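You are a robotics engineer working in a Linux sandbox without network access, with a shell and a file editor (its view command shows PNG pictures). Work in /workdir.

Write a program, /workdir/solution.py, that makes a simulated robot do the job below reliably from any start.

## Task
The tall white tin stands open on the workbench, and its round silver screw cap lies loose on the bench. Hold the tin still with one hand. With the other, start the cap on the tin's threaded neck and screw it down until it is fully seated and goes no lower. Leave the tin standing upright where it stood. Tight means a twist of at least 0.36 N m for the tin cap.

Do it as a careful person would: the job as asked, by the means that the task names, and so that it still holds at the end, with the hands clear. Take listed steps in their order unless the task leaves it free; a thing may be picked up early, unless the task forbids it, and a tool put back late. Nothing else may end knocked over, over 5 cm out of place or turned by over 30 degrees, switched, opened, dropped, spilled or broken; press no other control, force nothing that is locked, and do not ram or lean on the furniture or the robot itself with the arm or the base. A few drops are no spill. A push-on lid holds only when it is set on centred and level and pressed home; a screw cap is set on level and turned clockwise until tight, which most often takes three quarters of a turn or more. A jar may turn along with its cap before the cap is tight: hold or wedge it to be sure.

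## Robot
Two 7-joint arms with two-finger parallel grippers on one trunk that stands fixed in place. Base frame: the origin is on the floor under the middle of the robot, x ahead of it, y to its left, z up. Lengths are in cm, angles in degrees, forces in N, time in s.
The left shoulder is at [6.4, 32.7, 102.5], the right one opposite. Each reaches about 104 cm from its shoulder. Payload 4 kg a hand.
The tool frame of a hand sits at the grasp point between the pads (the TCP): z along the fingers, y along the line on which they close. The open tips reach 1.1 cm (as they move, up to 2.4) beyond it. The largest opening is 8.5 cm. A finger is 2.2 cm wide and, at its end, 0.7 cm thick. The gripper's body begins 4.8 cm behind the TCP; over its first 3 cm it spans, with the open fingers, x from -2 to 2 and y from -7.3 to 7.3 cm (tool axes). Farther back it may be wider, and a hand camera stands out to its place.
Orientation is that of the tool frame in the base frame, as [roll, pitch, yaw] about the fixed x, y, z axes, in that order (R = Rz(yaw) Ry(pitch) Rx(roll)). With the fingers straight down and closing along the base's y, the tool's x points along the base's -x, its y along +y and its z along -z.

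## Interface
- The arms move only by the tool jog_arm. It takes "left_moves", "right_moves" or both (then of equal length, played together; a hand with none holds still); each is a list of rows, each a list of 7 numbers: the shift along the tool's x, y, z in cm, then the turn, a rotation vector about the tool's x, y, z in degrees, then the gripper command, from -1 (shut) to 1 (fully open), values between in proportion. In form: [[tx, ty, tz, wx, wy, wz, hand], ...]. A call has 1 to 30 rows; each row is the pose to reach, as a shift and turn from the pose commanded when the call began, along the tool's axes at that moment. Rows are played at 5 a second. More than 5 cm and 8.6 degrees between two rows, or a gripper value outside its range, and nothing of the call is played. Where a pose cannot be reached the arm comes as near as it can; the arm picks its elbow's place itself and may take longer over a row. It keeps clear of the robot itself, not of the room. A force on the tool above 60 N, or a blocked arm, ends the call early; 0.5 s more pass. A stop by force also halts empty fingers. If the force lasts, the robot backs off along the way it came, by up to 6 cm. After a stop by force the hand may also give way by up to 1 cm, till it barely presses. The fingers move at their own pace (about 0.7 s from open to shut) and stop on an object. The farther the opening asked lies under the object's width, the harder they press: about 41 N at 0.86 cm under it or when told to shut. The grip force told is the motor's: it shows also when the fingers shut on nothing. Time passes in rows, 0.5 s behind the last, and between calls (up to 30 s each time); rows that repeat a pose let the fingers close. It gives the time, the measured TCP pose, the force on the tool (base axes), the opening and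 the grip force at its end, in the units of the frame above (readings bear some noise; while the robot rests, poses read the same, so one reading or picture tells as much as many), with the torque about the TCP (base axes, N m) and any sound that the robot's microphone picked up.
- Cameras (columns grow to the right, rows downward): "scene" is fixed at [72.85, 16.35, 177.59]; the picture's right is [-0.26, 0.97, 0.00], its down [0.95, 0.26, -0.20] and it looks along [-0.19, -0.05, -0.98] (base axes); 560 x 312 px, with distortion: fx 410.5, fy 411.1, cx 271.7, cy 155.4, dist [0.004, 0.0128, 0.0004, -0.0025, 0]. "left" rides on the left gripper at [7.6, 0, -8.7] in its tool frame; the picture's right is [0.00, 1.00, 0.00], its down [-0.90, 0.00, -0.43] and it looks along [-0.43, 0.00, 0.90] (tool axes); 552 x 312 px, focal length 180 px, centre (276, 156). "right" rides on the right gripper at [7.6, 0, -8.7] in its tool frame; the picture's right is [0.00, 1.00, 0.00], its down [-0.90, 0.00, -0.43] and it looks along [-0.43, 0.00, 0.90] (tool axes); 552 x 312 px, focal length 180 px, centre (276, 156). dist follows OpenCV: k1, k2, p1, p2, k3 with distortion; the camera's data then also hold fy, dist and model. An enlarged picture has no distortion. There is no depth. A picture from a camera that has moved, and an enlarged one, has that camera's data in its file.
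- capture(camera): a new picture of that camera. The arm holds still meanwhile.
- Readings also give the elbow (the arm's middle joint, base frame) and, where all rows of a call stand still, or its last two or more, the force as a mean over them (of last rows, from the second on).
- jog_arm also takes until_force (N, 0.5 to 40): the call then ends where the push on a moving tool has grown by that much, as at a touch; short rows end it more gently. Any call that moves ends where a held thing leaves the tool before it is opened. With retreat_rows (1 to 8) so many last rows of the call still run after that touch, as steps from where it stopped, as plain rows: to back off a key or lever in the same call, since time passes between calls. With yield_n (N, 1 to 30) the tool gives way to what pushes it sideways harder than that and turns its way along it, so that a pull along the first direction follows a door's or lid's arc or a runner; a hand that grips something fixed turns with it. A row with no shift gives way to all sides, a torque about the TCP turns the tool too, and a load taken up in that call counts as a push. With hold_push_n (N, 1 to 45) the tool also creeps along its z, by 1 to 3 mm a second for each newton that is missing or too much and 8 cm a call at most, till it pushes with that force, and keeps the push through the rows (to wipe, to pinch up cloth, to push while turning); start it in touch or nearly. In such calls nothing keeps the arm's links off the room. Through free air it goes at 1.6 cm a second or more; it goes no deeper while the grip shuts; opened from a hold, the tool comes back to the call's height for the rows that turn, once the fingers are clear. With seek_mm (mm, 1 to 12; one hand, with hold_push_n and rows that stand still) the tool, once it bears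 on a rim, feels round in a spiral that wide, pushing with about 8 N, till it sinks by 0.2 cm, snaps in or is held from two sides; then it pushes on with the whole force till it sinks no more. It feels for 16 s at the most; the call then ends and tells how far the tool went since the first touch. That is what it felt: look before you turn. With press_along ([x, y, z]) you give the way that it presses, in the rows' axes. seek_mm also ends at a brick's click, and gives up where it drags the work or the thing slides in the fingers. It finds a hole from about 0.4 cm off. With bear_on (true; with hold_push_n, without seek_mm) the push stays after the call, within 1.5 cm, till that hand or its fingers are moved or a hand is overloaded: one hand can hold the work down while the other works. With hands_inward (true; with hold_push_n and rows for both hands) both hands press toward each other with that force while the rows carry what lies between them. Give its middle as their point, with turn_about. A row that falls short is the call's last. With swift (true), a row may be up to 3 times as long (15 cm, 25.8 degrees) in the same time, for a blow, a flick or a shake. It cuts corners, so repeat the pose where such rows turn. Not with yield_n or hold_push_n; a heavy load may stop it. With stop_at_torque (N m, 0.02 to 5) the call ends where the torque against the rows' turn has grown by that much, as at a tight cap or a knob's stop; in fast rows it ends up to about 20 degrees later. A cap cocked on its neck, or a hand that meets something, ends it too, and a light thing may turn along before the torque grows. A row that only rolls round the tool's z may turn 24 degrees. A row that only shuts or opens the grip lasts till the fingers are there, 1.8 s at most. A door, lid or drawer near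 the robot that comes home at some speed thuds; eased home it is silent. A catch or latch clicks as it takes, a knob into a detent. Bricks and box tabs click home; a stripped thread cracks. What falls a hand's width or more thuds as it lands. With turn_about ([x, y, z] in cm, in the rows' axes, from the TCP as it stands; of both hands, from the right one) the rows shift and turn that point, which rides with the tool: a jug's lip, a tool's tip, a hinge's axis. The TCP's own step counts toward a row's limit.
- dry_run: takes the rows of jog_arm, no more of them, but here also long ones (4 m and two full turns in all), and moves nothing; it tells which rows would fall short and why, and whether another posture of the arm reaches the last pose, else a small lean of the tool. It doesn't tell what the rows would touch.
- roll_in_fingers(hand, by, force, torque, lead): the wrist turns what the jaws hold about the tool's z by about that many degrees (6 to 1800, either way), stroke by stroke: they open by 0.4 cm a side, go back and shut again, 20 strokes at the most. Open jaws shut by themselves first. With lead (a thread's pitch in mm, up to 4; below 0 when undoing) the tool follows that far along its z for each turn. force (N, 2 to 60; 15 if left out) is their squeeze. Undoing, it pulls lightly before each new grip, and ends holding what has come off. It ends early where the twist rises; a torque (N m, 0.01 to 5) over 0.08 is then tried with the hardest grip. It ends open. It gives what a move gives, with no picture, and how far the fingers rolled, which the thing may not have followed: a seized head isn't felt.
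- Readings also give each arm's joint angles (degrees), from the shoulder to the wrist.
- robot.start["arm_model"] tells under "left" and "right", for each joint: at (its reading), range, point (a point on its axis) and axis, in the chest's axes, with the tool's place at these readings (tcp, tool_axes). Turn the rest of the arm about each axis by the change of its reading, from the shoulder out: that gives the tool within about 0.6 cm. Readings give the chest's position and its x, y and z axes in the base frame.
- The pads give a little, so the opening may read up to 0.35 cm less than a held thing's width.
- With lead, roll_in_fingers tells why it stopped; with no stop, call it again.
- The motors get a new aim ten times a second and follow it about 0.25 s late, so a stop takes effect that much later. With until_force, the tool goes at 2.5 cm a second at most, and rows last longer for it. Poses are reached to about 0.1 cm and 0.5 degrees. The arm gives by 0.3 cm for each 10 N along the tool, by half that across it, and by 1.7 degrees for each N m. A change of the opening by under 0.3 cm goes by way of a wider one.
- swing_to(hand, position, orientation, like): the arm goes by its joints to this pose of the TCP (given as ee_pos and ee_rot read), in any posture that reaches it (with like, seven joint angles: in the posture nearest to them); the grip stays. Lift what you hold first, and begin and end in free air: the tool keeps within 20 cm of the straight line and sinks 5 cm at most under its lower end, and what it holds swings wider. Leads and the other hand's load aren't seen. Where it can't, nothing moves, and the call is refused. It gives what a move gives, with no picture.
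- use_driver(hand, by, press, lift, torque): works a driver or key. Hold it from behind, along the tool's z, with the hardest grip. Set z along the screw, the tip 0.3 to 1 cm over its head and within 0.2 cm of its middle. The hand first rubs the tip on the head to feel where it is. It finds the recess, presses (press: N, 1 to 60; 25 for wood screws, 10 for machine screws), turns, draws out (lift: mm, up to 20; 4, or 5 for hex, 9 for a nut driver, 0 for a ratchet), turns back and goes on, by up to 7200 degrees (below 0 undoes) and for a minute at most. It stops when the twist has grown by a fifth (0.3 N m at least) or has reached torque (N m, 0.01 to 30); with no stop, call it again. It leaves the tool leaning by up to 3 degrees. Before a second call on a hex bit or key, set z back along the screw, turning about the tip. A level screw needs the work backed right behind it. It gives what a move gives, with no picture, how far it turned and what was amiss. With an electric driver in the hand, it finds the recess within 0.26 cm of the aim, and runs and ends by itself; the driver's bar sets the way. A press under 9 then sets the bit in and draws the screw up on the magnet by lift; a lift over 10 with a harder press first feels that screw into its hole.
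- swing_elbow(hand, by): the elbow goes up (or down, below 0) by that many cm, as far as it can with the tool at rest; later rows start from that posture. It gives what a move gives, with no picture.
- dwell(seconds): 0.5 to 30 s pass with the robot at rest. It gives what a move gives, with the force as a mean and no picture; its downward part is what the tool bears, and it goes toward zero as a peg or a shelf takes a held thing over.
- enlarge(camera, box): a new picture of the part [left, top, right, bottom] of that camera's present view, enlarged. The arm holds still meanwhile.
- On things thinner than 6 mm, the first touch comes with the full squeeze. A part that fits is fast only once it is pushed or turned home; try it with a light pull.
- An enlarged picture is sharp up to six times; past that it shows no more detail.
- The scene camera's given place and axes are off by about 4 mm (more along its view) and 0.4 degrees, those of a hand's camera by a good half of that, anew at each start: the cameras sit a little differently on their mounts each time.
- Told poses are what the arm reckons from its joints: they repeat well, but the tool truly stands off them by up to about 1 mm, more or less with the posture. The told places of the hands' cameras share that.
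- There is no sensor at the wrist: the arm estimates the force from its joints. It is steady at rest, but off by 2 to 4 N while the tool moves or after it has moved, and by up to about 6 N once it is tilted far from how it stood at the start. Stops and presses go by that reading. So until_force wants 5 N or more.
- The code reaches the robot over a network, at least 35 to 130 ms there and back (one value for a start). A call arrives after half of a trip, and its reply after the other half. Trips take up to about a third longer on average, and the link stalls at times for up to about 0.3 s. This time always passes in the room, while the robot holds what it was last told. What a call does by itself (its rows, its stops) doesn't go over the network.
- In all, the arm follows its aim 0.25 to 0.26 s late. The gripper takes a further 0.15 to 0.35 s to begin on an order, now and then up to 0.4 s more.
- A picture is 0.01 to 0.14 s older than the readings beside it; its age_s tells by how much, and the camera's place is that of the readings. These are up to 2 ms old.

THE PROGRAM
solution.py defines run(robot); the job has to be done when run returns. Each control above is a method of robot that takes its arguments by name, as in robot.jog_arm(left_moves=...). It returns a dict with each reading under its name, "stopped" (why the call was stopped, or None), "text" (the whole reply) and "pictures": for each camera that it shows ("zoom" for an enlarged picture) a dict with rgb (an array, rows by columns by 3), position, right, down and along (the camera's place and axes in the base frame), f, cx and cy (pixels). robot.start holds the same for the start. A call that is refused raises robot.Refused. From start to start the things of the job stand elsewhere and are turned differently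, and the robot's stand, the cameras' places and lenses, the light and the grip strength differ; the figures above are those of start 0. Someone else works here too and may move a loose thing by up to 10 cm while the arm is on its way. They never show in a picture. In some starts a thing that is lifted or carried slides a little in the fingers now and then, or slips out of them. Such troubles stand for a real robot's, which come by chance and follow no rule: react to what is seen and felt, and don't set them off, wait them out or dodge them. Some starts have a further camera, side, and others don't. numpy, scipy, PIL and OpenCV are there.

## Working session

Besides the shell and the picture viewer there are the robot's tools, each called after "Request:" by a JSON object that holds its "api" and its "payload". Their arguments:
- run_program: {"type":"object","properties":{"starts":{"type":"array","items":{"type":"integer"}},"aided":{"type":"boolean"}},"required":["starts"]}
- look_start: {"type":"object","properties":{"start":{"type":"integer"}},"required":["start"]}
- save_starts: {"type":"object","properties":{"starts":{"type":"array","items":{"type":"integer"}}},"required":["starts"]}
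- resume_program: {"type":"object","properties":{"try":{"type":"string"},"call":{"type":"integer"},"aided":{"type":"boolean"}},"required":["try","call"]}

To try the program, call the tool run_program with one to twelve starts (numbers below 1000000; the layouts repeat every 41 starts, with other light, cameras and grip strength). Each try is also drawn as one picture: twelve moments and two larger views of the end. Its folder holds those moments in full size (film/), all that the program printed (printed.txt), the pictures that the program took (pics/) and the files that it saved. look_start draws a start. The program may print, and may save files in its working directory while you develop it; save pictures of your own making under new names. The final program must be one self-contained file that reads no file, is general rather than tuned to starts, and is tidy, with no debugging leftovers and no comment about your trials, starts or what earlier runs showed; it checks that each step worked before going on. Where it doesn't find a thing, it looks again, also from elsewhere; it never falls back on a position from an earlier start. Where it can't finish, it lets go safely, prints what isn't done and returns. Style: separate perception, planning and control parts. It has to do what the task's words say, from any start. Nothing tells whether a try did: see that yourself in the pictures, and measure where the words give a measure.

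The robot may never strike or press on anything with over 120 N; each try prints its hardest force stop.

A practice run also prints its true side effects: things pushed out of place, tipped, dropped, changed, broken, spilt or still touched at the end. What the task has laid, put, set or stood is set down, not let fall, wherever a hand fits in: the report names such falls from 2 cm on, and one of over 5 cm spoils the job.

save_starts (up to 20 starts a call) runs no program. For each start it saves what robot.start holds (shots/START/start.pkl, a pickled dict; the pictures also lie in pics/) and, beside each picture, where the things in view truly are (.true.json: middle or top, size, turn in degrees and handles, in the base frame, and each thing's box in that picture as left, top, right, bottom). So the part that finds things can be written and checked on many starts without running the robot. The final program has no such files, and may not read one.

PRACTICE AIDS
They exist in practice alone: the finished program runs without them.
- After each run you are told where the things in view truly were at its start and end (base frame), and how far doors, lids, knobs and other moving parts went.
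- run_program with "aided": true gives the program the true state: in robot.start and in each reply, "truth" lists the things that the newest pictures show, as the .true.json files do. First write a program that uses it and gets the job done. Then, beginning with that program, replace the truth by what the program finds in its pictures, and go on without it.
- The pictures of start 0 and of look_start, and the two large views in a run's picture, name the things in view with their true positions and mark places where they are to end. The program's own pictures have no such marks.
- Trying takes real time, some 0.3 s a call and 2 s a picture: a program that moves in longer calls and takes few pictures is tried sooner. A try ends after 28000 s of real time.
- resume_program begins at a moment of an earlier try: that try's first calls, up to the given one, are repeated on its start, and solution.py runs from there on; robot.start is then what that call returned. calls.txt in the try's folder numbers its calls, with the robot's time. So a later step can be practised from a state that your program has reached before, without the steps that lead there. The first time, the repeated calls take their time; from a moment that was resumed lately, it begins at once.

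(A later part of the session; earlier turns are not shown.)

```bash
cd /workdir && cat src/c_plan.py && cat src/d_control.py
```

```text
# ================================================================ planning

HOLD_DROP = 6.7          # the holding hand under the rim: its camera then sees the neck
HOLD_STANDOFF = 17.0
SWING_RISE = 18.0        # over the rim, where a hand may turn about freely
PAD_CLEARANCE = 0.2      # the pads end this far above the cap's lower edge
CAP_OPENING = 5.8        # of the fingers round the cap
LOOK_RISE = 3.0          # of the pads over the cap's or the neck's top, for a close look
CARRY_RISE = 3.0         # of the cap's lower edge over the rim
HOVER_RISE = 0.8         # ... where its seat in the fingers is checked
LONGEST_STROKE = 90.0
SHORTEST_STROKE = 50.0
TILTS = (25.0, 40.0, 50.0, 60.0)


def hand_axes(azimuth, tilt):
    """Fingers leaning from straight down toward the azimuth, closing level, camera on top."""
    return Rotation.from_euler("xyz", [180.0, -tilt, azimuth], degrees=True).as_matrix()


def tip_reach(opening):
    """How far the finger tips reach beyond the TCP: they swing on a parallelogram."""
    return float(np.sqrt(5.71 ** 2 - (3.76 - (MAX_OPENING - opening) / 2) ** 2) - 3.2)


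def pad_corner(opening):
    """The lowest corner of a leaning hand's pads, in the tool frame."""
    return np.array([-PAD_HALF_WIDTH, 0.0, tip_reach(opening)])


def cap_grasp(cap_bottom, azimuth, tilt):
    """The pose that holds a level cap whose lower edge has its middle at this point."""
    axes = hand_axes(azimuth, tilt)
    return Pose(cap_bottom + PAD_CLEARANCE * UP - axes @ pad_corner(2 * CAP_RADIUS), axes)


def tin_grasp(mouth, azimuth, standoff=0.0):
    return Pose(mouth - HOLD_DROP * UP - standoff * heading(azimuth), hand_axes(azimuth, 90.0))


def hand_balls(tool, opening):
    """Balls (x, y, z, radius) that enclose a gripper with its camera and wrist."""
    half, tip = opening / 2, tip_reach(opening)
    local = [(0, 0, -9, 4.0), (7.6, 0, -9.7, 2.3)] + [(0, 0, z, 4.8) for z in (-15, -20, -25, -31)]
    for side in (-1, 1):
        local += [(0, side * (half + 0.2), tip - 1.0, 1.2), (0, side * (half + 0.8), tip - 3.5, 1.6),
                  (0, side * (half + 1.2), -5.0, 2.2), (5.5, side * 2.5, -16, 3.0)]
    local = np.array(local, float)
    return np.column_stack([tool.to_base(local[:, :3]), local[:, 3]])


def tin_balls(mouth):
    body = [(*(mouth - drop * UP), TIN_RADIUS) for drop in np.arange(5.5, TIN_HEIGHT, 1.5)]
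    shoulder = [(*(mouth + 2.9 * heading(angle) - 2.8 * UP), 1.4) for angle in range(0, 360, 30)]
    return np.array(body + shoulder + [(*(mouth - 1.4 * UP), 1.7)])


def gap(balls, others):
    if len(others) == 0:
        return np.inf
    distance = np.linalg.norm(balls[:, None, :3] - others[None, :, :3], axis=2)
    return float((distance - balls[:, None, 3] - others[None, :, 3]).min())


class Arm:
    """Kinematics of one arm, built from the model that the robot gives."""

    def __init__(self, start, side):
        model = start["arm_model"][side]
        chest = Pose(np.array(start["chest position"]), np.array(start["chest axes"]).T)
        self.side = side
        self.rest = np.array(model["at"])
        self.points = chest.to_base(model["point"])
        self.axes = np.array(model["axis"]) @ chest.axes.T
        self.tool = Pose(chest.to_base(model["tcp"]), chest.axes @ np.array(model["tool_axes"]).T)
        self.shoulder = at_height(self.points[0], self.points[1][2])
        margins = np.array([[6, -6]] * 3 + [[24, -6]] + [[6, -6]] * 3)
        self.lowest, self.highest = (np.array(model["range"]) + margins).T

    def forward(self, joints):
        """The tool's pose, and a point and the direction of each joint's axis."""
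        turns = Rotation.from_rotvec(self.axes * (joints - self.rest)[:, None], degrees=True)
        frame, points, axes = Pose(np.zeros(3), np.eye(3)), [], []
        for point, axis, turn in zip(self.points, self.axes, turns.as_matrix()):
            points.append(frame.to_base(point))
            axes.append(frame.axes @ axis)
            frame = Pose(points[-1] - frame.axes @ turn @ point, frame.axes @ turn)
        tool = Pose(frame.to_base(self.tool.point), frame.axes @ self.tool.axes)
        return tool, np.array(points), np.array(axes)

    def solve(self, pose, joints):
        """Joint angles near the given ones that reach the pose with room to spare, or None."""
        for _ in range(40):
            tool, points, axes = self.forward(joints)
            shift, turn = tool.step_to(pose)
            error = np.concatenate([tool.axes @ shift / 30, tool.axes @ np.radians(turn)])
            if np.linalg.norm(error) < 2e-3:
                return joints
            jacobian = np.vstack([np.cross(axes, tool.point - points).T / 30, axes.T])
            step = jacobian.T @ np.linalg.solve(jacobian @ jacobian.T + 0.003 * np.eye(6), error)
            step *= min(1.0, 0.4 / np.abs(step).max())
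            joints = np.clip(joints + np.degrees(step), self.lowest, self.highest)
        return None

    def posture(self, pose):
        """A posture for the pose with the elbow high and the wrist not wound up, or None."""
        base = azimuth_of(pose.to_base([0, 0, -31.0]) - self.shoulder) * np.sign(self.axes[0][2])
        seeds = [np.array([base, 35.0, 0.0, 95.0, twist, bend, -twist / 2])
                 for twist, bend in product((0.0, 60.0, -60.0), (45.0, -45.0))]
        found = [joints for joints in (self.solve(pose, seed) for seed in seeds) if joints is not None]
        found = [joints for joints in found if abs(joints[4]) < 120 and abs(joints[6]) < 120]
        return max(found, key=lambda joints: self.forward(joints)[1][3][2], default=None)

    def balls(self, joints, opening):
        tool, points, _ = self.forward(joints)
        links = np.vstack([np.linspace(points[1], points[3], 7), np.linspace(points[3], points[5], 6)])
        return np.vstack([hand_balls(tool, opening), np.column_stack([links, np.full(len(links), 5.0)])])

    def follow(self, joints, corners, opening, obstacles=(), room=1.0):
        """The posture after straight moves through the poses; None if out of reach or not clear."""
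        if joints is None or any(gap(hand_balls(pose, opening), obstacles) < room for pose in corners):
            return None
        for corner in corners:
            for pose in self.forward(joints)[0].line_to(corner, 3.0, 10.0):
                before, joints = joints, self.solve(pose, joints)
                if joints is None or np.abs(joints - before).max() > 40:
                    return None
                if gap(self.balls(joints, opening), obstacles) < room:
                    return None
        return joints


@dataclass
class HoldPlan:
    azimuth: float
    entry: Pose              # high behind the tin
    posture: np.ndarray      # at the entry
    balls: np.ndarray        # the arm as it holds the tin


@dataclass
class TurnPlan:
    tilt: float
    first: float             # the strokes run clockwise, from this azimuth ...
    last: float              # ... down to this one
    side_on: float           # where the holder's camera looks along the line of the grip
    entry: Pose
    posture: np.ndarray

    @property
    def middle(self):
        return (self.first + self.last) / 2


@dataclass
class PickPlan:
    azimuth: float
    tilt: float
    high: Pose               # at carrying height

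    def grasp(self, cap_bottom):
        return cap_grasp(cap_bottom, self.azimuth, self.tilt)

    def above(self, cap_bottom):
        return self.grasp(cap_bottom + (CAP_HEIGHT + LOOK_RISE) * UP)


@dataclass
class TurnOverPlan:
    pick: PickPlan
    rolling: list            # from over the picked cap to just over where it is stood on edge
    toppling: list           # the shut fingers reach over it and draw it down
    unrolling: list
    landing: np.ndarray


def plan_holds(arm, other, mouth):
    """Ways for the arm to grip the tin, coming in from the side away from the other arm."""
    straight = azimuth_of(mouth - arm.shoulder)
    away = np.sign(wrapped(straight - azimuth_of(mouth - other.shoulder)))
    for swing in (25, 35, 15, 45, 5, 60):
        azimuth = straight + away * swing
        low = tin_grasp(mouth, azimuth, HOLD_STANDOFF)
        entry = Pose(at_height(low.point, mouth[2] + SWING_RISE), low.axes)
        posture = arm.posture(entry)
        holding = arm.follow(posture, [low, tin_grasp(mouth, azimuth)], MAX_OPENING)
        if holding is not None:
            yield HoldPlan(azimuth, entry, posture, arm.balls(holding, MAX_OPENING))


def plan_turn(arm, mouth, tilt, hold):
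    """The longest stroke round the neck at this tilt, clear of the holding arm; or None."""
    straight = azimuth_of(mouth - arm.shoulder)
    away = np.sign(wrapped(straight - hold.azimuth))

    def reached(joints, azimuth):
        if abs(wrapped(azimuth - hold.azimuth)) < 35:
            return None
        corners = [cap_grasp(mouth + rise * UP, azimuth, tilt) for rise in (CARRY_RISE, -SEATED_DEPTH)]
        return arm.follow(joints, corners, CAP_OPENING, hold.balls, 0.4)

    for middle in straight + away * np.array([0, 20, 40, -20, 60, 80]):
        above = cap_grasp(mouth + LOOK_RISE * UP, middle, tilt)
        entry = Pose(at_height(above.point - 14 * heading(middle), mouth[2] + SWING_RISE), above.axes)
        posture = arm.posture(entry)
        joints = reached(posture, middle)
        if joints is None:
            continue
        ends, open_ends = {1: (middle, joints), -1: (middle, joints)}, [1, -1]
        while open_ends and ends[1][0] - ends[-1][0] < LONGEST_STROKE - 1:
            way = open_ends.pop(0)
            azimuth = ends[way][0] + 10 * way
            joints = reached(ends[way][1], azimuth)
            if joints is not None:
                ends[way] = (azimuth, joints)
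                open_ends.append(way)
        first, last = ends[1][0], ends[-1][0]
        if first - last > SHORTEST_STROKE - 1:
            square = middle + wrapped(hold.azimuth + 90 * away - middle)
            return TurnPlan(tilt, first, last, np.clip(square, last + 10, first - 10), entry, posture)
    return None


def plan_picks(arm, joints, cap_bottom, mouth, hold, tilts):
    """Ways to the cap that stay clear of the tin and its holder, each with its last posture."""
    obstacles = np.vstack([tin_balls(mouth), hold.balls])
    straight = azimuth_of(cap_bottom - arm.shoulder)
    swings = sorted(range(-120, 121, 15), key=abs)
    for room, tilt, swing, pull in product((1.5, 0.3), tilts, swings, (0.0, 6.0)):
        high = at_height(cap_bottom - pull * heading(straight), mouth[2] + CARRY_RISE)
        pick = PickPlan(straight + swing, tilt, cap_grasp(high, straight + swing, tilt))
        down = [pick.above(cap_bottom), pick.grasp(cap_bottom)]
        if gap(hand_balls(down[1], CAP_OPENING), obstacles) > room:
            over = arm.follow(joints, [pick.high], CAP_OPENING, obstacles, 0.3)
            grasping = arm.follow(over, down, CAP_OPENING, obstacles, room)
            if grasping is not None:
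                yield pick, grasping


def plan_fetch(arm, joints, cap_bottom, mouth, hold, turn):
    """A pick after which the cap can be carried level on to the neck; or None."""
    tilts = sorted(TILTS, key=lambda tilt: abs(tilt - turn.tilt))
    for pick, grasping in plan_picks(arm, joints, cap_bottom, mouth, hold, tilts):
        onto = [cap_grasp(mouth + rise * UP, turn.side_on, pick.tilt) for rise in (CARRY_RISE, -SEATED_DEPTH)]
        if arm.follow(grasping, [pick.high] + onto, 2 * CAP_RADIUS, hold.balls, 0.4) is not None:
            return pick
    return None


def turn_over_moves(pick, cap_bottom, landing, azimuth, way, lift):
    """The moves that stand an overturned cap on edge and topple it on to its open side.

    Half a roll of the leaning hand turns the cap by the sum of the tilts before and after it.
    """
    grasp = pick.grasp(cap_bottom)
    middle = grasp.to_local(cap_bottom + CAP_HEIGHT / 2 * UP)
    ahead = heading(azimuth)
    stand = landing + (CAP_RADIUS + CAP_HEIGHT / 2) * ahead

    def rolled(part, height):
        axes = hand_axes(azimuth + (1 - part) * wrapped(pick.azimuth - azimuth),
                         pick.tilt + part * (90 - 2 * pick.tilt))
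        axes = axes @ Rotation.from_euler("z", 180 * way * part, degrees=True).as_matrix()
        return Pose(stand + height * UP - axes @ middle, axes)

    axes = rolled(1, 0.0).axes
    tip = axes @ (pad_corner(0.0) * [-1, 1, 1])
    toppling = [Pose(stand + along * ahead + z * UP - tip, axes)
                for along, z in ((0.0, 6.0), (2.8, 5.5), (2.8, 2.8), (-2.0, 3.8))]
    rolling = ([grasp.shifted(lift * UP), rolled(0, lift), rolled(0.5, 6.0), rolled(1, 5.0),
                rolled(1, CAP_RADIUS + 0.8)])
    return TurnOverPlan(pick, rolling, toppling, [rolled(part, 9.0) for part in (1, 0.5, 0)], landing)


def plan_turn_over(arm, joints, cap_bottom, landing, mouth, hold):
    """How to turn the cap over so that it lands near a known free place; or None."""
    obstacles = np.vstack([tin_balls(mouth), hold.balls])
    outward = heading(azimuth_of(landing - mouth))
    straight = azimuth_of(landing - arm.shoulder)
    picks = islice(plan_picks(arm, joints, cap_bottom, mouth, hold, (50.0, 60.0)), 3)
    for (pick, grasping), lift, out, swing in product(
            picks, (6.0, TIN_HEIGHT + CARRY_RISE + 1), (0.0, 4.0), (20, -20, 40, -40)):
        plan = turn_over_moves(pick, cap_bottom, landing + out * outward, straight + swing,
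                               np.sign(swing), lift)
        standing = arm.follow(grasping, plan.rolling, CAP_OPENING, obstacles, 0.3)
        toppled = arm.follow(standing, plan.toppling, CAP_OPENING, obstacles)
        if toppled is not None and max(abs(standing[6]), abs(toppled[6])) < 160:
            return plan
    return None


def plan_job(arms, mouth, cap_bottom):
    """Which arm holds and which turns, and how: (holder, turner, hold plan, turn plan)."""
    def nearer_to_cap(arm):
        return level_distance(arm.shoulder, cap_bottom) - level_distance(arm.shoulder, mouth)

    for turner, holder in permutations(sorted(arms, key=nearer_to_cap)):
        near = level_distance(turner.shoulder, mouth) < 52
        for hold, tilt in product(plan_holds(holder, turner, mouth), TILTS if near else TILTS[1:]):
            turn = plan_turn(turner, mouth, tilt, hold)
            if turn and plan_fetch(turner, turn.posture, cap_bottom, mouth, hold, turn):
                return holder.side, turner.side, hold, turn
    raise OutOfReach("the arms cannot reach both the tin and the cap")


def lookout(arm, turn_out):
    """A pose high ahead of the shoulder, turned outward, from which the camera sees the bench."""
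    azimuth = turn_out * np.sign(arm.shoulder[1])
    return Pose(arm.shoulder + 42 * heading(azimuth) + 16 * UP, hand_axes(azimuth, 15.0))


# ================================================================= control

class Hand:
    """Moves one hand through poses of the base frame and keeps its latest readings."""

    def __init__(self, robot, side, readings):
        self.robot, self.side, self.readings = robot, side, readings
        self.arm = Arm(robot.start, side)
        self.aim = self.pose
        self.opening = min(self.read("grip_width"), MAX_OPENING)

    def read(self, name):
        return self.readings[f"{self.side}_{name}"]

    @property
    def pose(self):
        axes = Rotation.from_euler("xyz", self.read("ee_rot"), degrees=True).as_matrix()
        return Pose(np.array(self.read("ee_pos")), axes)

    @property
    def joints(self):
        return np.array(self.read("joint angles"))

    def call(self, control, **arguments):
        try:
            reply = getattr(self.robot, control)(**arguments)
        except self.robot.Refused as refusal:
            raise Failure(f"{control} was refused: {refusal}") from refusal
        self.readings.update(reply)
        return reply

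    def rows(self, poses):
        grip = 2 * self.opening / MAX_OPENING - 1
        rows = [[*map(float, np.concatenate(self.aim.step_to(pose))), grip] for pose in poses]
        return {f"{self.side}_moves": rows}

    def rest(self, seconds=0.5):
        """Come to rest; with no load on it, the tool then stands where it is aimed."""
        self.call("dwell", seconds=seconds)
        self.aim = self.pose

    def play(self, poses, **stops):
        """Run through the poses.  Returns the pose at which a stop ended that, else None."""
        for first in range(0, len(poses), 30):
            part = poses[first:first + 30]
            if self.call("jog_arm", **self.rows(part), **stops)["stopped"]:
                stopped_at = self.pose
                self.rest()
                return stopped_at
            self.aim = part[-1]
        return None

    def feel(self, target, step=0.15, force=6.0):
        """Go slowly toward the target.  Returns the pose at which it met something, else None."""
        return self.play(self.aim.line_to(target, step, 2.0) + [target] * 2, until_force=force)

    def seek_down(self):
        """Press down lightly and feel round until what is held sinks over a rim."""
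        self.call("jog_arm", **self.rows([self.aim] * 3), hold_push_n=8.0, seek_mm=5.0,
                  press_along=(-UP @ self.aim.axes).tolist())
        self.rest()

    def go(self, *corners, step=2.5, turn_step=5.0):
        """Move through free air in straight lines, and make sure of arriving."""
        poses = []
        for corner in corners:
            poses += (poses[-1] if poses else self.aim).line_to(corner, step, turn_step)
        for _ in range(3):
            if self.play(poses + poses[-1:] * 3) is not None:
                raise Failure(f"the {self.side} hand was stopped on its way")
            shift, turn = self.pose.step_to(corners[-1])
            if np.linalg.norm(shift) < 0.2 and np.linalg.norm(turn) < 1.2:
                return
            self.rest()
            poses = self.aim.line_to(corners[-1], step, turn_step)
        if np.linalg.norm(shift) > 0.4 or np.linalg.norm(turn) > 2.0:
            raise Failure(f"the {self.side} hand fell short by {np.linalg.norm(shift):.1f} cm")

    def swing(self, target, posture):
        """Rise to the target's height, then go there by the joints."""
        if self.aim.point[2] < target.point[2] - 2:
            for pull in (0.0, 8.0, 16.0):
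                inward = pull * heading(azimuth_of(self.arm.shoulder - self.aim.point))
                raised = Pose(at_height(self.aim.point + inward, target.point[2]), self.aim.axes)
                if self.arm.follow(self.joints, [raised], self.opening) is not None:
                    self.go(raised)
                    break
        # Written out, since Euler angles of a level tool are not unique.
        orientation = [180.0, -float(np.degrees(np.arcsin(np.clip(target.axes[2, 0], -1, 1)))),
                       azimuth_of(np.cross(UP, target.axes[:, 1]))]
        self.call("swing_to", hand=self.side, position=target.point.tolist(),
                  orientation=orientation, like=posture.tolist())
        self.rest()
        if np.linalg.norm(self.aim.point - target.point) > 1.0:
            raise Failure(f"the {self.side} hand did not reach its place")

    def grip(self, opening):
        """Set the fingers; 0 squeezes.  Returns the opening that they reach."""
        self.opening = opening
        self.play([self.aim] * 4)
        return self.read("grip_width")


def look(robot, camera):
    return View(robot.capture(camera=camera)["pictures"][camera])


def look_closer(robot, camera, view, point, radius):
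    """An enlarged picture of a ball that the camera's present view shows, or None."""
    box = view.box_around(point, radius)
    return None if box is None else View(robot.enlarge(camera=camera, box=box)["pictures"]["zoom"])
```

```bash
cd /workdir && cat src/e_job.py && cat dev/build.sh dev/shim.py dev/mk.py dev/t_plan2.py dev/util.py dev/mont.py; ls runs dev shots | head -120
```

```text
# ================================================================= the job

class Job:
    def __init__(self, robot):
        self.robot = robot
        readings = dict(robot.start)
        self.hands = {side: Hand(robot, side, readings) for side in ("left", "right")}
        self.workplace = np.array(robot.start["chest position"]) + [55.0, 0.0, -8.0]

    def survey(self):
        view = look(self.robot, "scene")
        for guess in tin_candidates(view, self.workplace, 70)[:4]:
            zoom = look_closer(self.robot, "scene", view, guess, 6)
            mouth = zoom and measure_mouth(zoom, guess)
            if mouth is not None:
                break
        else:
            raise Failure("no tin")
        for guess in cap_candidates(view, mouth - (TIN_HEIGHT - CAP_HEIGHT) * UP, 45):
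            zoom = look_closer(self.robot, "scene", view, guess, 5)
            cap = zoom and measure_cap(zoom, guess)
            if cap is not None:
                break
        else:
            raise Failure("no cap")
        self.mouth, self.cap = mouth, cap - CAP_HEIGHT * UP
        print("DBG survey", self.mouth.round(2), self.cap.round(2))

    def plan(self):
        holder, turner, self.hold, self.turn = plan_job([hand.arm for hand in self.hands.values()], self.mouth, self.cap)
        self.holder, self.turner = self.hands[holder], self.hands[turner]

    def hold_tin(self):
        hand, azimuth = self.holder, self.hold.azimuth
        hand.swing(self.hold.entry, self.hold.posture)
        mouth = self.mouth
        hand.go(tin_grasp(mouth + 3 * UP, azimuth, HOLD_STANDOFF))
        for standoff, reach in ((9.0, 4.5), (3.5, 1.2), (None, 0.8)):
            view = look(self.robot, hand.side)
            mouth = measure_tin(view, mouth, reach)
            if mouth is None:
                raise Failure("tin not seen")
            error = sideways_error(view, hand.pose, hand.read("grip_width")) * hand.pose.axes[:, 1]
            if standoff is not None:
                hand.go(tin_grasp(mouth - error, azimuth, standoff), step=1.5)
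        mouth = mouth - error
        hand.go(tin_grasp(mouth, azimuth, 3.5), step=0.2)
        if hand.feel(tin_grasp(mouth, azimuth), 0.2, 10.0) is not None:
            raise Failure("bumped")
        width = hand.grip(0.0)
        print("DBG hold", mouth.round(2), width)
        if abs(width - 2 * TIN_RADIUS) > 0.6:
            raise Failure("tin not held")
        self.side_view = look(self.robot, hand.side)
        self.rim = measure_tin(self.side_view, mouth + error, 0.8)
        self.cap[2] = mouth[2] - TIN_HEIGHT
        self.mouth = mouth

    def locate_neck(self):
        hand, turn = self.turner, self.turn
        hand.swing(turn.entry, turn.posture)
        system, seen = [], []
        for azimuth in (turn.first, turn.middle, turn.last):
            hand.go(cap_grasp(self.mouth + LOOK_RISE * UP, azimuth, turn.tilt))
            view = look(self.robot, hand.side)
            zoom = look_closer(self.robot, hand.side, view, self.mouth, 3)
            circle = fit_circle(zoom, zoom.grey, self.mouth, MOUTH_RADIUS, 0.8)
            print("DBG neck", circle, measure_mouth(zoom, self.mouth))
            seen += list(circle.centre[:2])
            system.append(np.column_stack([np.eye(2), heading(azimuth)[:2], heading(azimuth + 90)[:2]]))
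        solution = np.linalg.lstsq(np.vstack(system), seen, rcond=None)[0]
        print("DBG neck fit", solution.round(2), (np.vstack(system) @ solution - seen).round(2))
        self.neck = np.append(solution[:2], self.mouth[2])
        self.bias = solution[2:]
        hand.go(cap_grasp(self.mouth + LOOK_RISE * UP, turn.middle, turn.tilt))

    def unbias(self, point, azimuth):
        return point - self.bias[0] * heading(azimuth) - self.bias[1] * heading(azimuth + 90)

    def pick_cap(self):
        hand, tilt = self.turner, self.turn.tilt
        azimuth = plan_pick(hand.arm, hand.joints, self.cap, self.mouth, tilt, self.hold)
        hand.opening = PICK_OPENING
        hand.go(pick_route(self.cap, self.mouth, azimuth, tilt)[0])
        view = look(self.robot, hand.side)
        guess = cap_candidates(view, self.cap + CAP_HEIGHT * UP, 16)[0]
        cap = self.unbias(measure_cap(view, guess), azimuth) - CAP_HEIGHT * UP
        print("DBG cap high", cap.round(2))
        hand.go(*pick_route(cap, self.mouth, azimuth, tilt)[:2])
        view = look(self.robot, hand.side)
        zoom = look_closer(self.robot, hand.side, view, cap + CAP_HEIGHT * UP, 3.5)
        cap = self.unbias(measure_cap(zoom, cap + CAP_HEIGHT * UP), azimuth) - CAP_HEIGHT * UP
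        print("DBG cap low", cap.round(2))
        grasp = cap_grasp(cap, azimuth, tilt)
        hand.go(grasp.shifted(0.7 * UP), step=1.0)
        touch = hand.feel(grasp.shifted(-1.8 * UP))
        cap[2] = touch.to_base(pad_corner(PICK_OPENING))[2]
        print("DBG bench", cap[2])
        grasp = cap_grasp(cap, azimuth, tilt)
        hand.go(grasp, step=0.3)
        width = hand.grip(0.0)
        print("DBG width", width, hand.read("grip_force"))
        self.neck[2] = cap[2] + TIN_HEIGHT
        view = look(self.robot, hand.side)
        self.box = view.box_around(cap + CAP_HEIGHT * UP, 3.0)
        self.robot.enlarge(camera=hand.side, box=self.box)
        hand.go(pick_route(cap, self.mouth, azimuth, tilt)[1], step=1.0)
        hand.go(pick_route(cap, self.mouth, azimuth, tilt)[0], step=1.5)
        self.robot.enlarge(camera=hand.side, box=self.box)

    def set_cap(self):
        hand, turn = self.turner, self.turn
        side_on = self.hold.azimuth + 90 * np.sign(wrapped(turn.middle - self.hold.azimuth))
        side_on = np.clip(turn.middle + wrapped(side_on - turn.middle), turn.last, turn.first)
        look_closer(self.robot, self.holder.side, self.side_view, self.rim + 0.6 * UP, 2.6)
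        hand.go(cap_grasp(self.neck + CARRY_RISE * UP, side_on, turn.tilt), step=1.5, turn_step=4)
        hand.go(cap_grasp(self.neck + 0.8 * UP, side_on, turn.tilt), step=1.0)
        self.robot.enlarge(camera=hand.side, box=self.box)
        look_closer(self.robot, self.holder.side, self.side_view, self.rim + 0.6 * UP, 2.6)
        hand.seek_down()
        self.azimuth = side_on
        print('DBG seek', (hand.pose.to_base(pad_corner(4.0)) - self.neck).round(2))
        depth = cap_grasp(self.neck, side_on, turn.tilt).point[2] - hand.pose.point[2]
        print("DBG depth", depth)
        look_closer(self.robot, self.holder.side, self.side_view, self.rim + 0.6 * UP, 2.6)
        if depth < 0.7:
            raise Failure("on the rim")
        self.depth = depth

    def twist(self, count):
        values = []
        for _ in range(count):
            self.turner.call("dwell", seconds=0.5)
            values.append([self.turner.read("moment")[2], -self.holder.read("moment")[2]])
        return np.mean(values, axis=0)

    def screw(self):
        hand, turn = self.turner, self.turn
        tight = 0
        for stroke in range(9):
            def pose(azimuth, press):
                return cap_grasp(self.neck - (self.depth + press) * UP, azimuth, turn.tilt)
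            begin = self.azimuth if stroke == 0 else turn.first
            sweep = begin - turn.last
            poses = [pose(begin - sweep * k / 24, 0.1 + 0.1 * k / 24) for k in range(1, 25)]
            stop = hand.play(poses + poses[-1:] * 2, stop_at_torque=0.8)
            loaded = self.twist(3)
            azimuth = azimuth_of(hand.pose.axes[:, 0])
            depth = cap_grasp(self.neck, azimuth, turn.tilt).point[2] - hand.pose.point[2]
            force = hand.read("wrist_force")
            hand.grip(REGRIP_OPENING)
            free = self.twist(3)
            print("DBG stroke", stroke, stop is not None, round(azimuth), round(depth, 2), loaded.round(2), (loaded - free).round(2), force)
            self.depth = min(depth, self.depth + 0.15)
            hand.rest()
            hand.go(*[pose(a, 0.0) for a in np.linspace(azimuth, turn.first, 5)], turn_step=7)
            look_closer(self.robot, self.holder.side, self.side_view, self.rim + 0.6 * UP, 2.6)
            if stop is not None or (loaded - free).mean() > 0.4:
                tight += 1
                if tight == 2:
                    break
            hand.grip(0.0)

    def let_go(self):
        hand = self.turner
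        hand.go(hand.aim.shifted(3 * UP), cap_grasp(self.neck + CARRY_RISE * UP, self.turn.middle, self.turn.tilt), self.turn.entry)
        look_closer(self.robot, self.holder.side, self.side_view, self.rim + 0.6 * UP, 2.6)
        hand = self.holder
        hand.grip(MAX_OPENING)
        hand.rest()
        hand.go(hand.aim.shifted(-3.5 * hand.aim.axes[:, 2]), step=0.25)
        hand.go(hand.aim.shifted(-10 * hand.aim.axes[:, 2]))
        look(self.robot, hand.side)


def run(robot):
    job = Job(robot)
    job.survey()
    job.plan()
    job.hold_tin()
    job.locate_neck()
    job.pick_cap()
    job.set_cap()
    job.screw()
    job.let_go()
#!/bin/bash
cd /workdir
cat src/a_head.py src/b_percept.py src/c_plan.py src/d_control.py src/e_job.py > solution.py
[ "$1" = spy ] && cat dev/shim.py >> solution.py
python3 -m py_compile solution.py && wc -l solution.py


class _Spy:
    def __init__(s, r):
        s._r = r; s.start = r.start; s.Refused = r.Refused; s.log = open('spy.txt', 'w'); s.n = 0
    def __getattr__(s, name):
        f = getattr(s._r, name)
        def g(**k):
            r = f(**k); s.n += 1
            tr = [(t['name'][:5], t['centre'], t['yaw'], t['tilt']) for t in r.get('truth', []) if t['name'] in ('tin cap', 'mould release tin')]
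            side = k.get('hand') or ('left' if 'left_moves' in k else 'right')
            std = ('left_', 'right_', 'chest', 'clock')
            extra = [l for l in r['text'].split('\n') if not l.startswith(std) and 'joints allow' not in l]
            print(s.n, name, {a: b for a, b in k.items() if 'moves' not in a and a not in ('like', 'position', 'orientation')}, side if name in ('jog_arm', 'swing_to') else '', r.get('clock', ''),
                  *[r.get(side + '_' + x, '') for x in ('ee_pos', 'ee_rot', 'grip_width', 'joint angles', 'wrist_force')], tr, extra, file=s.log, flush=True)
            return r
        return g


_run = run


def run(robot):
    _run(_Spy(robot))
# usage: mk.py test.py START  -> solution.py = sources + spy + test (for resumed runs)
import sys,pickle,os
src=''.join(open('/workdir/src/'+f).read() for f in sorted(os.listdir('/workdir/src')) if f.endswith('.py'))
st=pickle.load(open(f'/workdir/shots/{int(sys.argv[2])%41}/start.pkl','rb'))
import json,numpy as np
model=json.loads(json.dumps(st['arm_model'],default=lambda a:a.tolist()))
shim=open('/workdir/dev/shim.py').read().replace("s.start = r.start","s.start = dict(r.start); s.start.setdefault('arm_model', MODEL)")
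open('/workdir/solution.py','w').write(src+'\nMODEL='+repr(model)+'\n'+open(sys.argv[1]).read()+shim)
print(model['right']['range'])
import sys,json,pickle,time,glob
def dbg(*a): pass
exec(''.join(open('/workdir/src/'+f).read() for f in ('a_head.py','b_percept.py','c_plan.py')))
def setup(k):
    st=pickle.load(open(f'/workdir/shots/{k}/start.pkl','rb')); arms=[Arm(st,s) for s in('left','right')]
    T={}
    for f in glob.glob(f'/workdir/shots/{k}/**/*.true.json',recursive=True):
        d=json.load(open(f)); d=d if isinstance(d,list) else d.get('things',d)
        for t in d: T[t['name']]=t
    t=T['mould release tin']; mouth=np.array(t['centre'])+8.1*UP
    cap=at_height(np.array(T['tin cap']['centre']),78.0) if 'tin cap' in T else at_height(mouth,78)+np.array([10.96,-11.66,0])
    return arms,mouth,cap
if __name__=='__main__':
  seen=set()
  for k in range(40):
    arms,mouth,cap=setup(k)
    key=tuple(np.round(mouth[:2]).tolist())
    if key in seen: continue
    seen.add(key)
    t=time.time(); h,tu,hold,turn=plan_job(arms,mouth,cap); arm=[a for a in arms if a.side==tu][0]; t1=time.time()-t
    pick=plan_fetch(arm,turn.posture,cap,mouth,hold,turn); t=time.time()
    fl=plan_turn_over(arm,turn.posture,cap,cap,mouth,hold)
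    print(k,key,tu,'hold %.0f tilt %.0f %.0f..%.0f side %.0f | pick %.0f %.0f pull %.0f | %.1fs'%(hold.azimuth,turn.tilt,turn.first,turn.last,turn.side_on,pick.azimuth,pick.tilt,level_distance(pick.high.point,pick.grasp(cap).point),t1),
      'flip',fl and (round(fl.pick.azimuth),fl.pick.tilt,round(azimuth_of(fl.rolling[-1].axes[:,2])),round(level_distance(fl.landing,cap)),round(fl.rolling[0].point[2])),'%.1fs'%(time.time()-t),flush=True)
import json,cv2,numpy as np
def load(p):
    d=json.load(open(p.replace('.png','.json'))); d['rgb']=cv2.imread(p)[:,:,::-1].copy(); return d
import sys,cv2,numpy as np
# usage: mont.py out cols scale files...
out,cols,sc=sys.argv[1],int(sys.argv[2]),float(sys.argv[3])
ims=[]
for f in sys.argv[4:]:
    im=cv2.imread(f); im=cv2.resize(im,(int(552*sc),int(312*sc)),interpolation=cv2.INTER_CUBIC)
    cv2.putText(im,'/'.join(f.split('/')[-3:]).replace('/pics','').replace('.png',''),(3,12),0,0.4,(0,255,255),1); ims.append(im)
while len(ims)%cols: ims.append(np.zeros_like(ims[0]))
cv2.imwrite(out,np.vstack([np.hstack(ims[j:j+cols]) for j in range(0,len(ims),cols)]))
dev:
build.sh
e1.py
e2.py
e3.py
e4.py
e5.py
e6.py
k1.py
kin.py
lib.py
mk.py
mont.py
ov.py
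ov0.png
ov1.png
ov2.png
ov3.png
shim.py
sides.py
solution_009.py
src_011
t.png
t_plan.py
t_plan2.py
t_prof.py
t_scene.py
util.py

runs:
003_start0
004_start0
005_start0
006_start0
007_start0
008_start0
009_start0
009_start15
010_start0
011_start1
011_start10
011_start11
011_start12
011_start2
011_start3
011_start4
011_start5
011_start6
011_start7
011_start8
011_start9
012_start6
013_start5
014_start10

shots:
0
1
10
11
12
13
14
15
16
17
18
19
2
20
21
22
23
24
25
26
27
28
29
3
30
31
32
33
34
35
36
37
38
39
4
5
6
7
8
9
```

```bash
cd /workdir && time python3 dev/t_plan2.py; cut -c1-330 runs/011_start6/spy.txt | head -60; cat runs/011_start5/printed.txt
```

```text
0 (71.0, 13.0) right hold -42 tilt 40 85..-5 side 48 | pick 24 40 pull 0 | 0.5s flip (24, 50.0, 44, 0, 87) 0.1s
1 (68.0, 10.0) right hold -46 tilt 40 85..-5 side 44 | pick 23 40 pull 0 | 0.3s flip (23, 50.0, 43, 0, 87) 0.1s
3 (71.0, -8.0) right hold -57 tilt 40 71..-19 side 33 | pick 10 40 pull 0 | 0.2s flip (10, 50.0, 30, 0, 87) 0.1s
4 (71.0, 6.0) right hold -48 tilt 40 81..-9 side 42 | pick 20 40 pull 0 | 0.2s flip (20, 50.0, 40, 0, 87) 0.1s
5 (50.0, -36.0) right hold -83 tilt 25 46..-44 side 7 | pick -24 25 pull 0 | 0.3s flip (21, 50.0, -4, 0, 87) 0.2s
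6 (68.0, 2.0) right hold -51 tilt 40 80..-10 side 39 | pick 18 40 pull 0 | 0.3s flip (18, 50.0, 38, 0, 87) 0.1s
10 (78.0, 6.0) right hold -46 tilt 40 68..-2 side 44 | pick 18 40 pull 0 | 0.2s flip None 1.0s
12 (68.0, 17.0) right hold -40 tilt 40 89..-1 side 50 | pick 28 40 pull 0 | 0.3s flip (28, 50.0, 48, 0, 87) 0.1s
13 (71.0, -1.0) right hold -53 tilt 40 76..-14 side 37 | pick 15 40 pull 0 | 0.2s flip (15, 50.0, 35, 0, 87) 0.1s
15 (44.0, -41.0) right hold -88 tilt 25 38..-52 side 2 | pick -32 25 pull 0 | 0.2s flip (13, 50.0, 8, 0, 87) 0.2s
16 (64.0, 6.0) right hold -50 tilt 40 84..-6 side 40 | pick 22 40 pull 0 | 0.3s flip (22, 50.0, 42, 0, 87) 0.1s
23 (75.0, -5.0) right hold -54 tilt 40 72..-18 side 36 | pick 12 40 pull 0 | 0.2s flip (12, 50.0, 32, 0, 87) 0.1s
24 (75.0, 17.0) right hold -38 tilt 40 66..6 side 52 | pick 26 40 pull 0 | 0.2s flip None 1.0s
25 (75.0, 2.0) right hold -49 tilt 40 77..-13 side 41 | pick 17 40 pull 0 | 0.2s flip (17, 50.0, 37, 0, 87) 0.1s
26 (64.0, 13.0) right hold -54 tilt 40 88..-2 side 36 | pick 27 40 pull 0 | 0.3s flip (27, 50.0, 47, 0, 87) 0.1s
38 (64.0, -1.0) right hold -55 tilt 40 79..-11 side 35 | pick 16 40 pull 0 | 0.3s flip (16, 50.0, 36, 0, 87) 0.1s
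1 capture {'camera': 'scene'}        [('mould', [67.5, 2.5, 86.1], -45.0, 0)] ['taken']
2 enlarge {'camera': 'scene', 'box': [218, 203, 312, 255]}        [('mould', [67.5, 2.5, 86.1], -45.0, 0)] ['5.96 times; it has an f, cx and cy of its own']
3 enlarge {'camera': 'scene', 'box': [159, 240, 252, 292]}        [('mould', [67.5, 2.5, 86.1], -45.0, 0)] ['6.00 times; it has an f, cx and cy of its own']
4 jog_arm {} left 3.0 [42.5, 17.52, 112.14] [-179.9, 0.1, 180.0] 8.52 [-9.4, 15.5, -43.9, 79.0, 10.6, 89.5, 146.5] [-1.0, -0.1, -2.1] [('mould', [67.5, 2.5, 86.1], -45.0, 0)] []
5 swing_to {'hand': 'left'} left 12.7 [56.92, 15.47, 112.13] [-70.3, -89.9, -161.2] 8.52 [-17.7, 26.4, -7.2, 127.4, 66.3, -75.7, -22.4] [0.0, 1.9, 0.0] [('mould', [67.5, 2.5, 86.1], -45.0, 0)] []
6 dwell {'seconds': 0.5}  13.8 [40.7, -21.25, 116.14] [179.9, -0.1, 180.0] 8.52 [-14.4, 10.5, -41.4, 76.4, 6.9, 95.6, 154.2] [-0.9, -1.2, 0.9] [('mould', [67.5, 2.5, 86.1], -45.0, 0)] []
7 jog_arm {} left 16.8 [56.76, 15.4, 90.4] [138.6, -89.8, -10.6] 8.52 [-15.8, 63.3, -4.5, 126.1, 65.4, -90.0, 10.0] [2.5, 4.4, -0.4] [('mould', [67.5, 2.5, 86.1], -45.0, 0), ('tin c', [78.5, -9.2, 78.7], -45.0, 0)] []
8 capture {'camera': 'left'}        [('mould', [67.5, 2.5, 86.1], -45.0, 0), ('tin c', [78.5, -9.2, 78.7], -45.0, 0)] ['taken']
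9 jog_arm {} left 19.7 [61.95, 9.24, 87.59] [138.9, -89.8, -10.9] 8.52 [-8.4, 67.6, -9.5, 116.1, 56.1, -84.4, 7.6] [1.7, 1.3, 1.3] [('mould', [67.5, 2.5, 86.1], -45.0, 0), ('tin c', [78.5, -9.2, 78.7], -45.0, 0)] []
10 capture {'camera': 'left'}        [('mould', [67.5, 2.5, 86.1], -45.0, 0), ('tin c', [78.5, -9.2, 78.7], -45.0, 0)] ['taken']
11 jog_arm {} left 22.1 [65.35, 4.95, 87.58] [136.4, -89.8, -8.4] 8.52 [-3.3, 67.9, -11.5, 109.6, 50.8, -79.7, 4.3] [-0.8, 5.0, -0.8] [('mould', [67.5, 2.5, 86.1], -45.0, 0), ('tin c', [78.5, -9.2, 78.7], -45.0, 0)] []
12 capture {'camera': 'left'}        [('mould', [67.5, 2.5, 86.1], -45.0, 0), ('tin c', [78.5, -9.2, 78.7], -45.0, 0)] ['taken']
13 jog_arm {} left 23.8 [65.34, 5.04, 87.6] [137.2, -89.8, -9.2] 8.52 [-3.4, 67.9, -11.5, 109.6, 50.9, -79.8, 4.3] [0.4, 5.5, -0.8] [('mould', [67.5, 2.5, 86.1], -45.0, 0), ('tin c', [78.5, -9.2, 78.7], -45.0, 0)] []
14 jog_arm {'until_force': 10.0} left 28.4 [67.53, 2.26, 87.56] [135.3, -89.8, -7.3] 8.52 [-0.8, 68.5, -13.0, 104.8, 48.3, -76.1, 2.5] [0.6, 4.0, 0.9] [('mould', [67.5, 2.5, 86.1], -45.0, 0), ('tin c', [78.5, -9.2, 78.7], -45.0, 0)] []
15 jog_arm {} left 30.2 [67.52, 2.3, 87.56] [132.1, -89.9, -4.1] 8.2 [-0.8, 68.5, -13.0, 104.9, 48.3, -76.1, 2.6] [1.3, 2.8, 0.0] [('mould', [67.5, 2.4, 86.1], -46.0, 0), ('tin c', [78.5, -9.2, 78.7], -45.0, 0)] []
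16 capture {'camera': 'left'}        [('mould', [67.5, 2.4, 86.1], -46.0, 0), ('tin c', [78.5, -9.2, 78.7], -45.0, 0)] ['taken']
17 swing_to {'hand': 'right'} right 39.0 [54.72, -5.15, 112.12] [-179.8, -39.9, 29.6] 8.52 [25.7, 8.2, -4.3, 97.1, 0.9, 34.8, -0.6] [-0.9, -1.3, -0.9] [('mould', [67.5, 2.4, 86.1], -46.0, 0), ('tin c', [78.5, -9.2, 78.7], -45.0, 0)] []
18 dwell {'seconds': 0.5}  40.1 [54.71, -5.16, 112.14] [-179.8, -40.0, 29.6] 8.52 [25.7, 8.2, -4.3, 97.1, 0.9, 34.8, -0.6] [-0.9, -1.2, -0.9] [('mould', [67.5, 2.4, 86.1], -46.0, 0), ('tin c', [78.5, -9.2, 78.7], -45.0, 0)] []
19 jog_arm {} right 43.5 [67.56, 1.67, 99.9] [179.9, -39.8, 79.7] 8.52 [3.9, 47.2, -24.1, 60.5, -20.5, 56.3, 70.6] [0.5, -0.8, -0.6] [('mould', [67.5, 2.4, 86.1], -46.0, 0), ('tin c', [78.5, -9.2, 78.7], -45.0, 0)] []
20 capture {'camera': 'right'}        [('mould', [67.5, 2.4, 86.1], -46.0, 0), ('tin c', [78.5, -9.2, 78.7], -45.0, 0)] ['taken']
21 enlarge {'camera': 'right', 'box': [218, 165, 332, 230]}        [('mould', [67.5, 2.4, 86.1], -46.0, 0), ('tin c', [78.5, -9.2, 78.7], -45.0, 0)] ['4.80 times; it has an f, cx and cy of its own']
22 jog_arm {} right 46.6 [67.16, 1.94, 99.91] [-179.9, -39.9, 35.0] 8.52 [30.2, 32.6, 4.4, 84.5, -18.0, 24.4, 21.5] [-0.7, 0.8, -0.3] [('mould', [67.5, 2.4, 86.1], -46.0, 0), ('tin c', [78.5, -9.2, 78.7], -45.0, 0)] []
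23 capture {'camera': 'right'}        [('mould', [67.5, 2.4, 86.1], -46.0, 0), ('tin c', [78.5, -9.2, 78.7], -45.0, 0)] ['taken']
24 enlarge {'camera': 'right', 'box': [218, 166, 333, 231]}        [('mould', [67.5, 2.4, 86.1], -46.0, 0), ('tin c', [78.5, -9.2, 78.7], -45.0, 0)] ['4.80 times; it has an f, cx and cy of its own']
25 jog_arm {} right 49.9 [66.98, 2.42, 99.92] [179.9, -40.0, -10.3] 8.52 [68.4, 47.9, 53.1, 70.8, -11.7, 44.9, -41.0] [-0.7, 0.7, -1.8] [('mould', [67.5, 2.4, 86.1], -46.0, 0), ('tin c', [78.5, -9.2, 78.7], -45.0, 0)] []
26 capture {'camera': 'right'}        [('mould', [67.5, 2.4, 86.1], -46.0, 0), ('tin c', [78.5, -9.2, 78.7], -45.0, 0)] ['taken']
27 enlarge {'camera': 'right', 'box': [219, 166, 333, 230]}        [('mould', [67.5, 2.4, 86.1], -46.0, 0), ('tin c', [78.5, -9.2, 78.7], -45.0, 0)] ['4.84 times; it has an f, cx and cy of its own']
28 jog_arm {} right 53.1 [67.08, 1.96, 99.93] [179.5, -40.1, 35.0] 8.52 [31.2, 32.4, 5.4, 84.9, -17.8, 23.8, 20.9] [-1.8, -0.1, -0.8] [('mould', [67.5, 2.4, 86.1], -46.0, 0), ('tin c', [78.5, -9.2, 78.7], -45.0, 0)] []
29 jog_arm {} right 55.5 [73.07, -11.65, 99.98] [179.5, -40.1, 18.2] 6.84 [25.6, 32.4, 12.9, 85.3, -17.8, 23.5, 14.6] [-0.5, 0.6, 0.6] [('mould', [67.5, 2.4, 86.1], -46.0, 0), ('tin c', [78.5, -9.2, 78.7], -45.0, 0)] []
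30 capture {'camera': 'right'}        [('mould', [67.5, 2.4, 86.1], -46.0, 0), ('tin c', [78.5, -9.2, 78.7], -45.0, 0)] ['taken']
31 jog_arm {} right 58.4 [77.88, -9.41, 85.27] [179.5, -40.1, 18.1] 6.84 [21.5, 49.6, 5.6, 81.8, -19.5, 9.0, 16.8] [0.0, 2.0, -0.8] [('mould', [67.5, 2.4, 86.1], -46.0, 0), ('tin c', [78.5, -9.2, 78.7], -45.0, 0)] []
32 capture {'camera': 'right'}        [('mould', [67.5, 2.4, 86.1], -46.0, 0), ('tin c', [78.5, -9.2, 78.7], -45.0, 0)] ['taken']
33 enlarge {'camera': 'right', 'box': [209, 160, 341, 235]}        [('mould', [67.5, 2.4, 86.1], -46.0, 0), ('tin c', [78.5, -9.2, 78.7], -45.0, 0)] ['4.16 times; it has an f, cx and cy of its own']
34 jog_arm {} right 60.6 [77.84, -9.44, 81.43] [179.5, -40.1, 18.1] 6.8 [20.0, 53.2, 3.1, 82.6, -19.2, 4.3, 17.5] [-0.6, -1.3, -0.3] [('mould', [67.5, 2.4, 86.1], -46.0, 0), ('tin c', [78.5, -9.2, 78.7], -45.0, 0)] []
35 jog_arm {'until_force': 6.0} right 64.2 [77.9, -9.49, 79.99] [180.0, -40.4, 17.9] 6.84 [18.6, 54.7, 1.1, 82.9, -18.7, 2.1, 18.1] [-1.2, -1.3, 1.1] [('mould', [67.5, 2.4, 86.1], -46.0, 0), ('tin c', [78.5, -9.2, 78.7], -45.0, 0)] ["stopped in row 15 (right hand): the force on the tool changed by as much as was asked; the comma
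36 dwell {'seconds': 0.5}  65.3 [77.89, -9.48, 80.0] [-180.0, -39.9, 17.9] 6.84 [18.9, 54.7, 1.6, 82.4, -18.8, 3.1, 17.9] [-0.5, -0.9, -0.1] [('mould', [67.5, 2.4, 86.1], -46.0, 0), ('tin c', [78.5, -9.2, 78.7], -45.0, 0)] []
37 jog_arm {} right 67.1 [77.84, -9.38, 80.6] [180.0, -39.9, 17.4] 6.84 [19.9, 54.1, 2.8, 82.4, -19.3, 3.8, 17.1] [-1.0, -1.0, 0.3] [('mould', [67.5, 2.4, 86.1], -46.0, 0), ('tin c', [78.5, -9.2, 78.7], -45.0, 0)] []
38 jog_arm {} right 69.1 [77.83, -9.38, 80.6] [180.0, -39.9, 17.4] 4.0 [19.9, 54.1, 2.9, 82.4, -19.3, 3.8, 17.1] [-0.8, -0.7, 0.1] [('mould', [67.5, 2.4, 86.1], -46.0, 0), ('tin c', [78.5, -9.1, 78.8], -45.0, 0)] []
39 capture {'camera': 'right'}        [('mould', [67.5, 2.4, 86.1], -46.0, 0), ('tin c', [78.5, -9.1, 78.8], -45.0, 0)] ['taken']
40 enlarge {'camera': 'right', 'box': [199, 153, 354, 240]}        [('mould', [67.5, 2.4, 86.1], -46.0, 0), ('tin c', [78.5, -9.1, 78.8], -45.0, 0)] ['3.56 times; it has an f, cx and cy of its own']
41 jog_arm {} right 71.5 [77.77, -9.43, 85.07] [180.0, -39.9, 17.5] 4.0 [21.4, 49.8, 5.5, 81.8, -19.1, 9.1, 16.0] [0.4, -0.3, -1.2] [('mould', [67.5, 2.4, 86.1], -46.0, 0), ('tin c', [78.4, -9.2, 83.3], -45.0, 0)] []
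42 jog_arm {} right 74.4 [73.15, -10.74, 98.96] [-180.0, -40.2, 17.5] 0.0 [25.8, 33.5, 11.8, 85.4, -16.0, 22.0, 11.9] [-1.7, 0.3, 0.0] [('mould', [67.5, 2.4, 86.1], -46.0, 0), ('tin c', [75.8, -11.5, 78.7], -160.0, 180)] ['heard: thud', 'stopped in row 12 (right hand): the held thing left the tool; the commanded pose is now the 
43 dwell {'seconds': 0.5}  75.5 [73.15, -10.75, 98.93] [-180.0, -40.1, 17.5] 0.0 [25.8, 33.5, 11.8, 85.4, -16.0, 22.2, 11.9] [-1.4, 0.2, -0.6] [('mould', [67.5, 2.4, 86.1], -46.0, 0), ('tin c', [75.8, -11.5, 78.7], -160.0, 180)] []
DBG survey [ 49.43 -36.16  93.93] [ 48.87 -52.41  77.73]
DBG go left [ 0.01 -0.01 -0.  ] [0. 0. 0.]
DBG go left [0.14 0.07 0.07] [0.  0.  0.1]
DBG tin [ 49.48 -35.93  94.28] 0.86
DBG pads [-0.15  0.13]
DBG go left [0.15 0.06 0.06] [0.  0.  0.1]
DBG tin [ 49.49 -35.89  94.16] 0.85
DBG pads [-0.12  0.1 ]
DBG go left [0.14 0.04 0.  ] [-0.1 -0.   0. ]
DBG tin [ 49.5  -35.86  94.23] 0.81
DBG pads [-0.14  0.1 ]
DBG go left [0.15 0.06 0.08] [0.  0.  0.1]
DBG hold [ 49.48 -35.86  94.23] 8.24
DBG tin [ 49.39 -35.91  94.2 ] 0.71
DBG go right [-0.09  0.    0.04] [0.  0.1 0.1]
DBG neck Circle(centre=array([ 49.31864622, -35.96541643,  94.23075542]), radius=1.493508740369733, share=0.6666666666666666) [ 49.30803533 -35.97595805  94.15743636]
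DBG go right [-0.08  0.08 -0.02] [ 0.2 -0.1  0.1]
DBG neck Circle(centre=array([ 49.39975886, -35.98687242,  94.23075542]), radius=1.4996721300895097, share=0.6777777777777778) [ 49.39902859 -35.98690234  94.22705203]
DBG go right [-0.05  0.07 -0.04] [-0.1 -0.2 -0.1]
DBG neck Circle(centre=array([ 49.43760227, -36.00041764,  94.23075542]), radius=1.5005997455960847, share=0.7888888888888889) [ 49.43853446 -36.00128077  94.23752154]
DBG neck fit [ 4.936e+01 -3.605e+01  3.000e-02  8.000e-02] [ 0.01 -0.01 -0.01  0.02  0.   -0.01]
DBG go right [-0.06  0.03 -0.01] [ 0.2 -0.1 -0.1]
DBG go right [-0.04  0.05 -0.09] [-0.2  0.1  0.2]
DBG cap high [ 48.89 -51.89  78.03]
DBG go right [-0.01  0.04 -0.03] [-0.2  0.1  0.2]
DBG cap low [ 48.97 -51.98  78.03]
DBG go right [-0.01  0.04 -0.06] [-0.  -0.  -0.1]
DBG bench 77.93275939302445
DBG go right [-0.01  0.07  0.06] [-0.  -0.  -0.1]
DBG width 4.0 31.2
DBG go right [0.04 0.04 0.03] [ 0.2 -0.2  0.2]
DBG go right [ 0.02 -0.    0.04] [ 0.2 -0.2  0.2]
DBG go right [ 0.07 -0.    0.08] [-0.3  0.1  0.2]
DBG go right [ 0.06 -0.03  0.09] [0.2 0.1 0.3]
DBG seek [ 0.05  0.06 -0.75]
DBG depth 0.9482406466042193
DBG stroke 0 False -44 1.08 [ 0.15 -0.13] [-0.02  0.06] [-3.0, -8.2, 14.6]
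DBG go right [ 0.05 -0.4   0.43] [-0.4 -0.1 -0. ]
DBG go right [0.06 0.03 0.05] [-0.4 -0.1 -0. ]
DBG stroke 1 False -44 1.22 [ 0.13 -0.21] [-0.11  0.14] [0.0, -4.3, 2.5]
DBG go right [ 0.06 -0.13  0.14] [-0.2  0.2  0.3]
DBG go right [-0.02 -0.   -0.04] [-0.  -0.2  0.1]
DBG stroke 2 False -44 1.25 [ 0.15 -0.22] [-0.03  0.  ] [0.6, -5.6, 4.9]
DBG go right [ 0.02 -0.05  0.12] [-0.2 -0.5  0.1]
DBG stroke 3 True 16 1.41 [-0.13 -0.37] [-0.19 -0.11] [0.1, -0.3, 0.5]
DBG go right [ 0.01  0.01 -0.  ] [ 0.1  0.2 -0.2]
DBG stroke 4 True 33 1.41 [-0.13 -0.07] [-0.02  0.09] [0.9, -0.6, 0.3]
DBG go right [ 0.04 -0.   -0.  ] [ 0.2  0.  -0. ]
DBG go right [ 0.12 -0.07  0.09] [ 0.1 -0.3  0.1]
DBG go left [-0.04  0.04  0.06] [-0.  0. -0.]
DBG go left [-0.01  0.03 -0.04] [ 0.  0. -0.]
real	0m9.029s
user	0m8.301s
sys	0m0.154s
```

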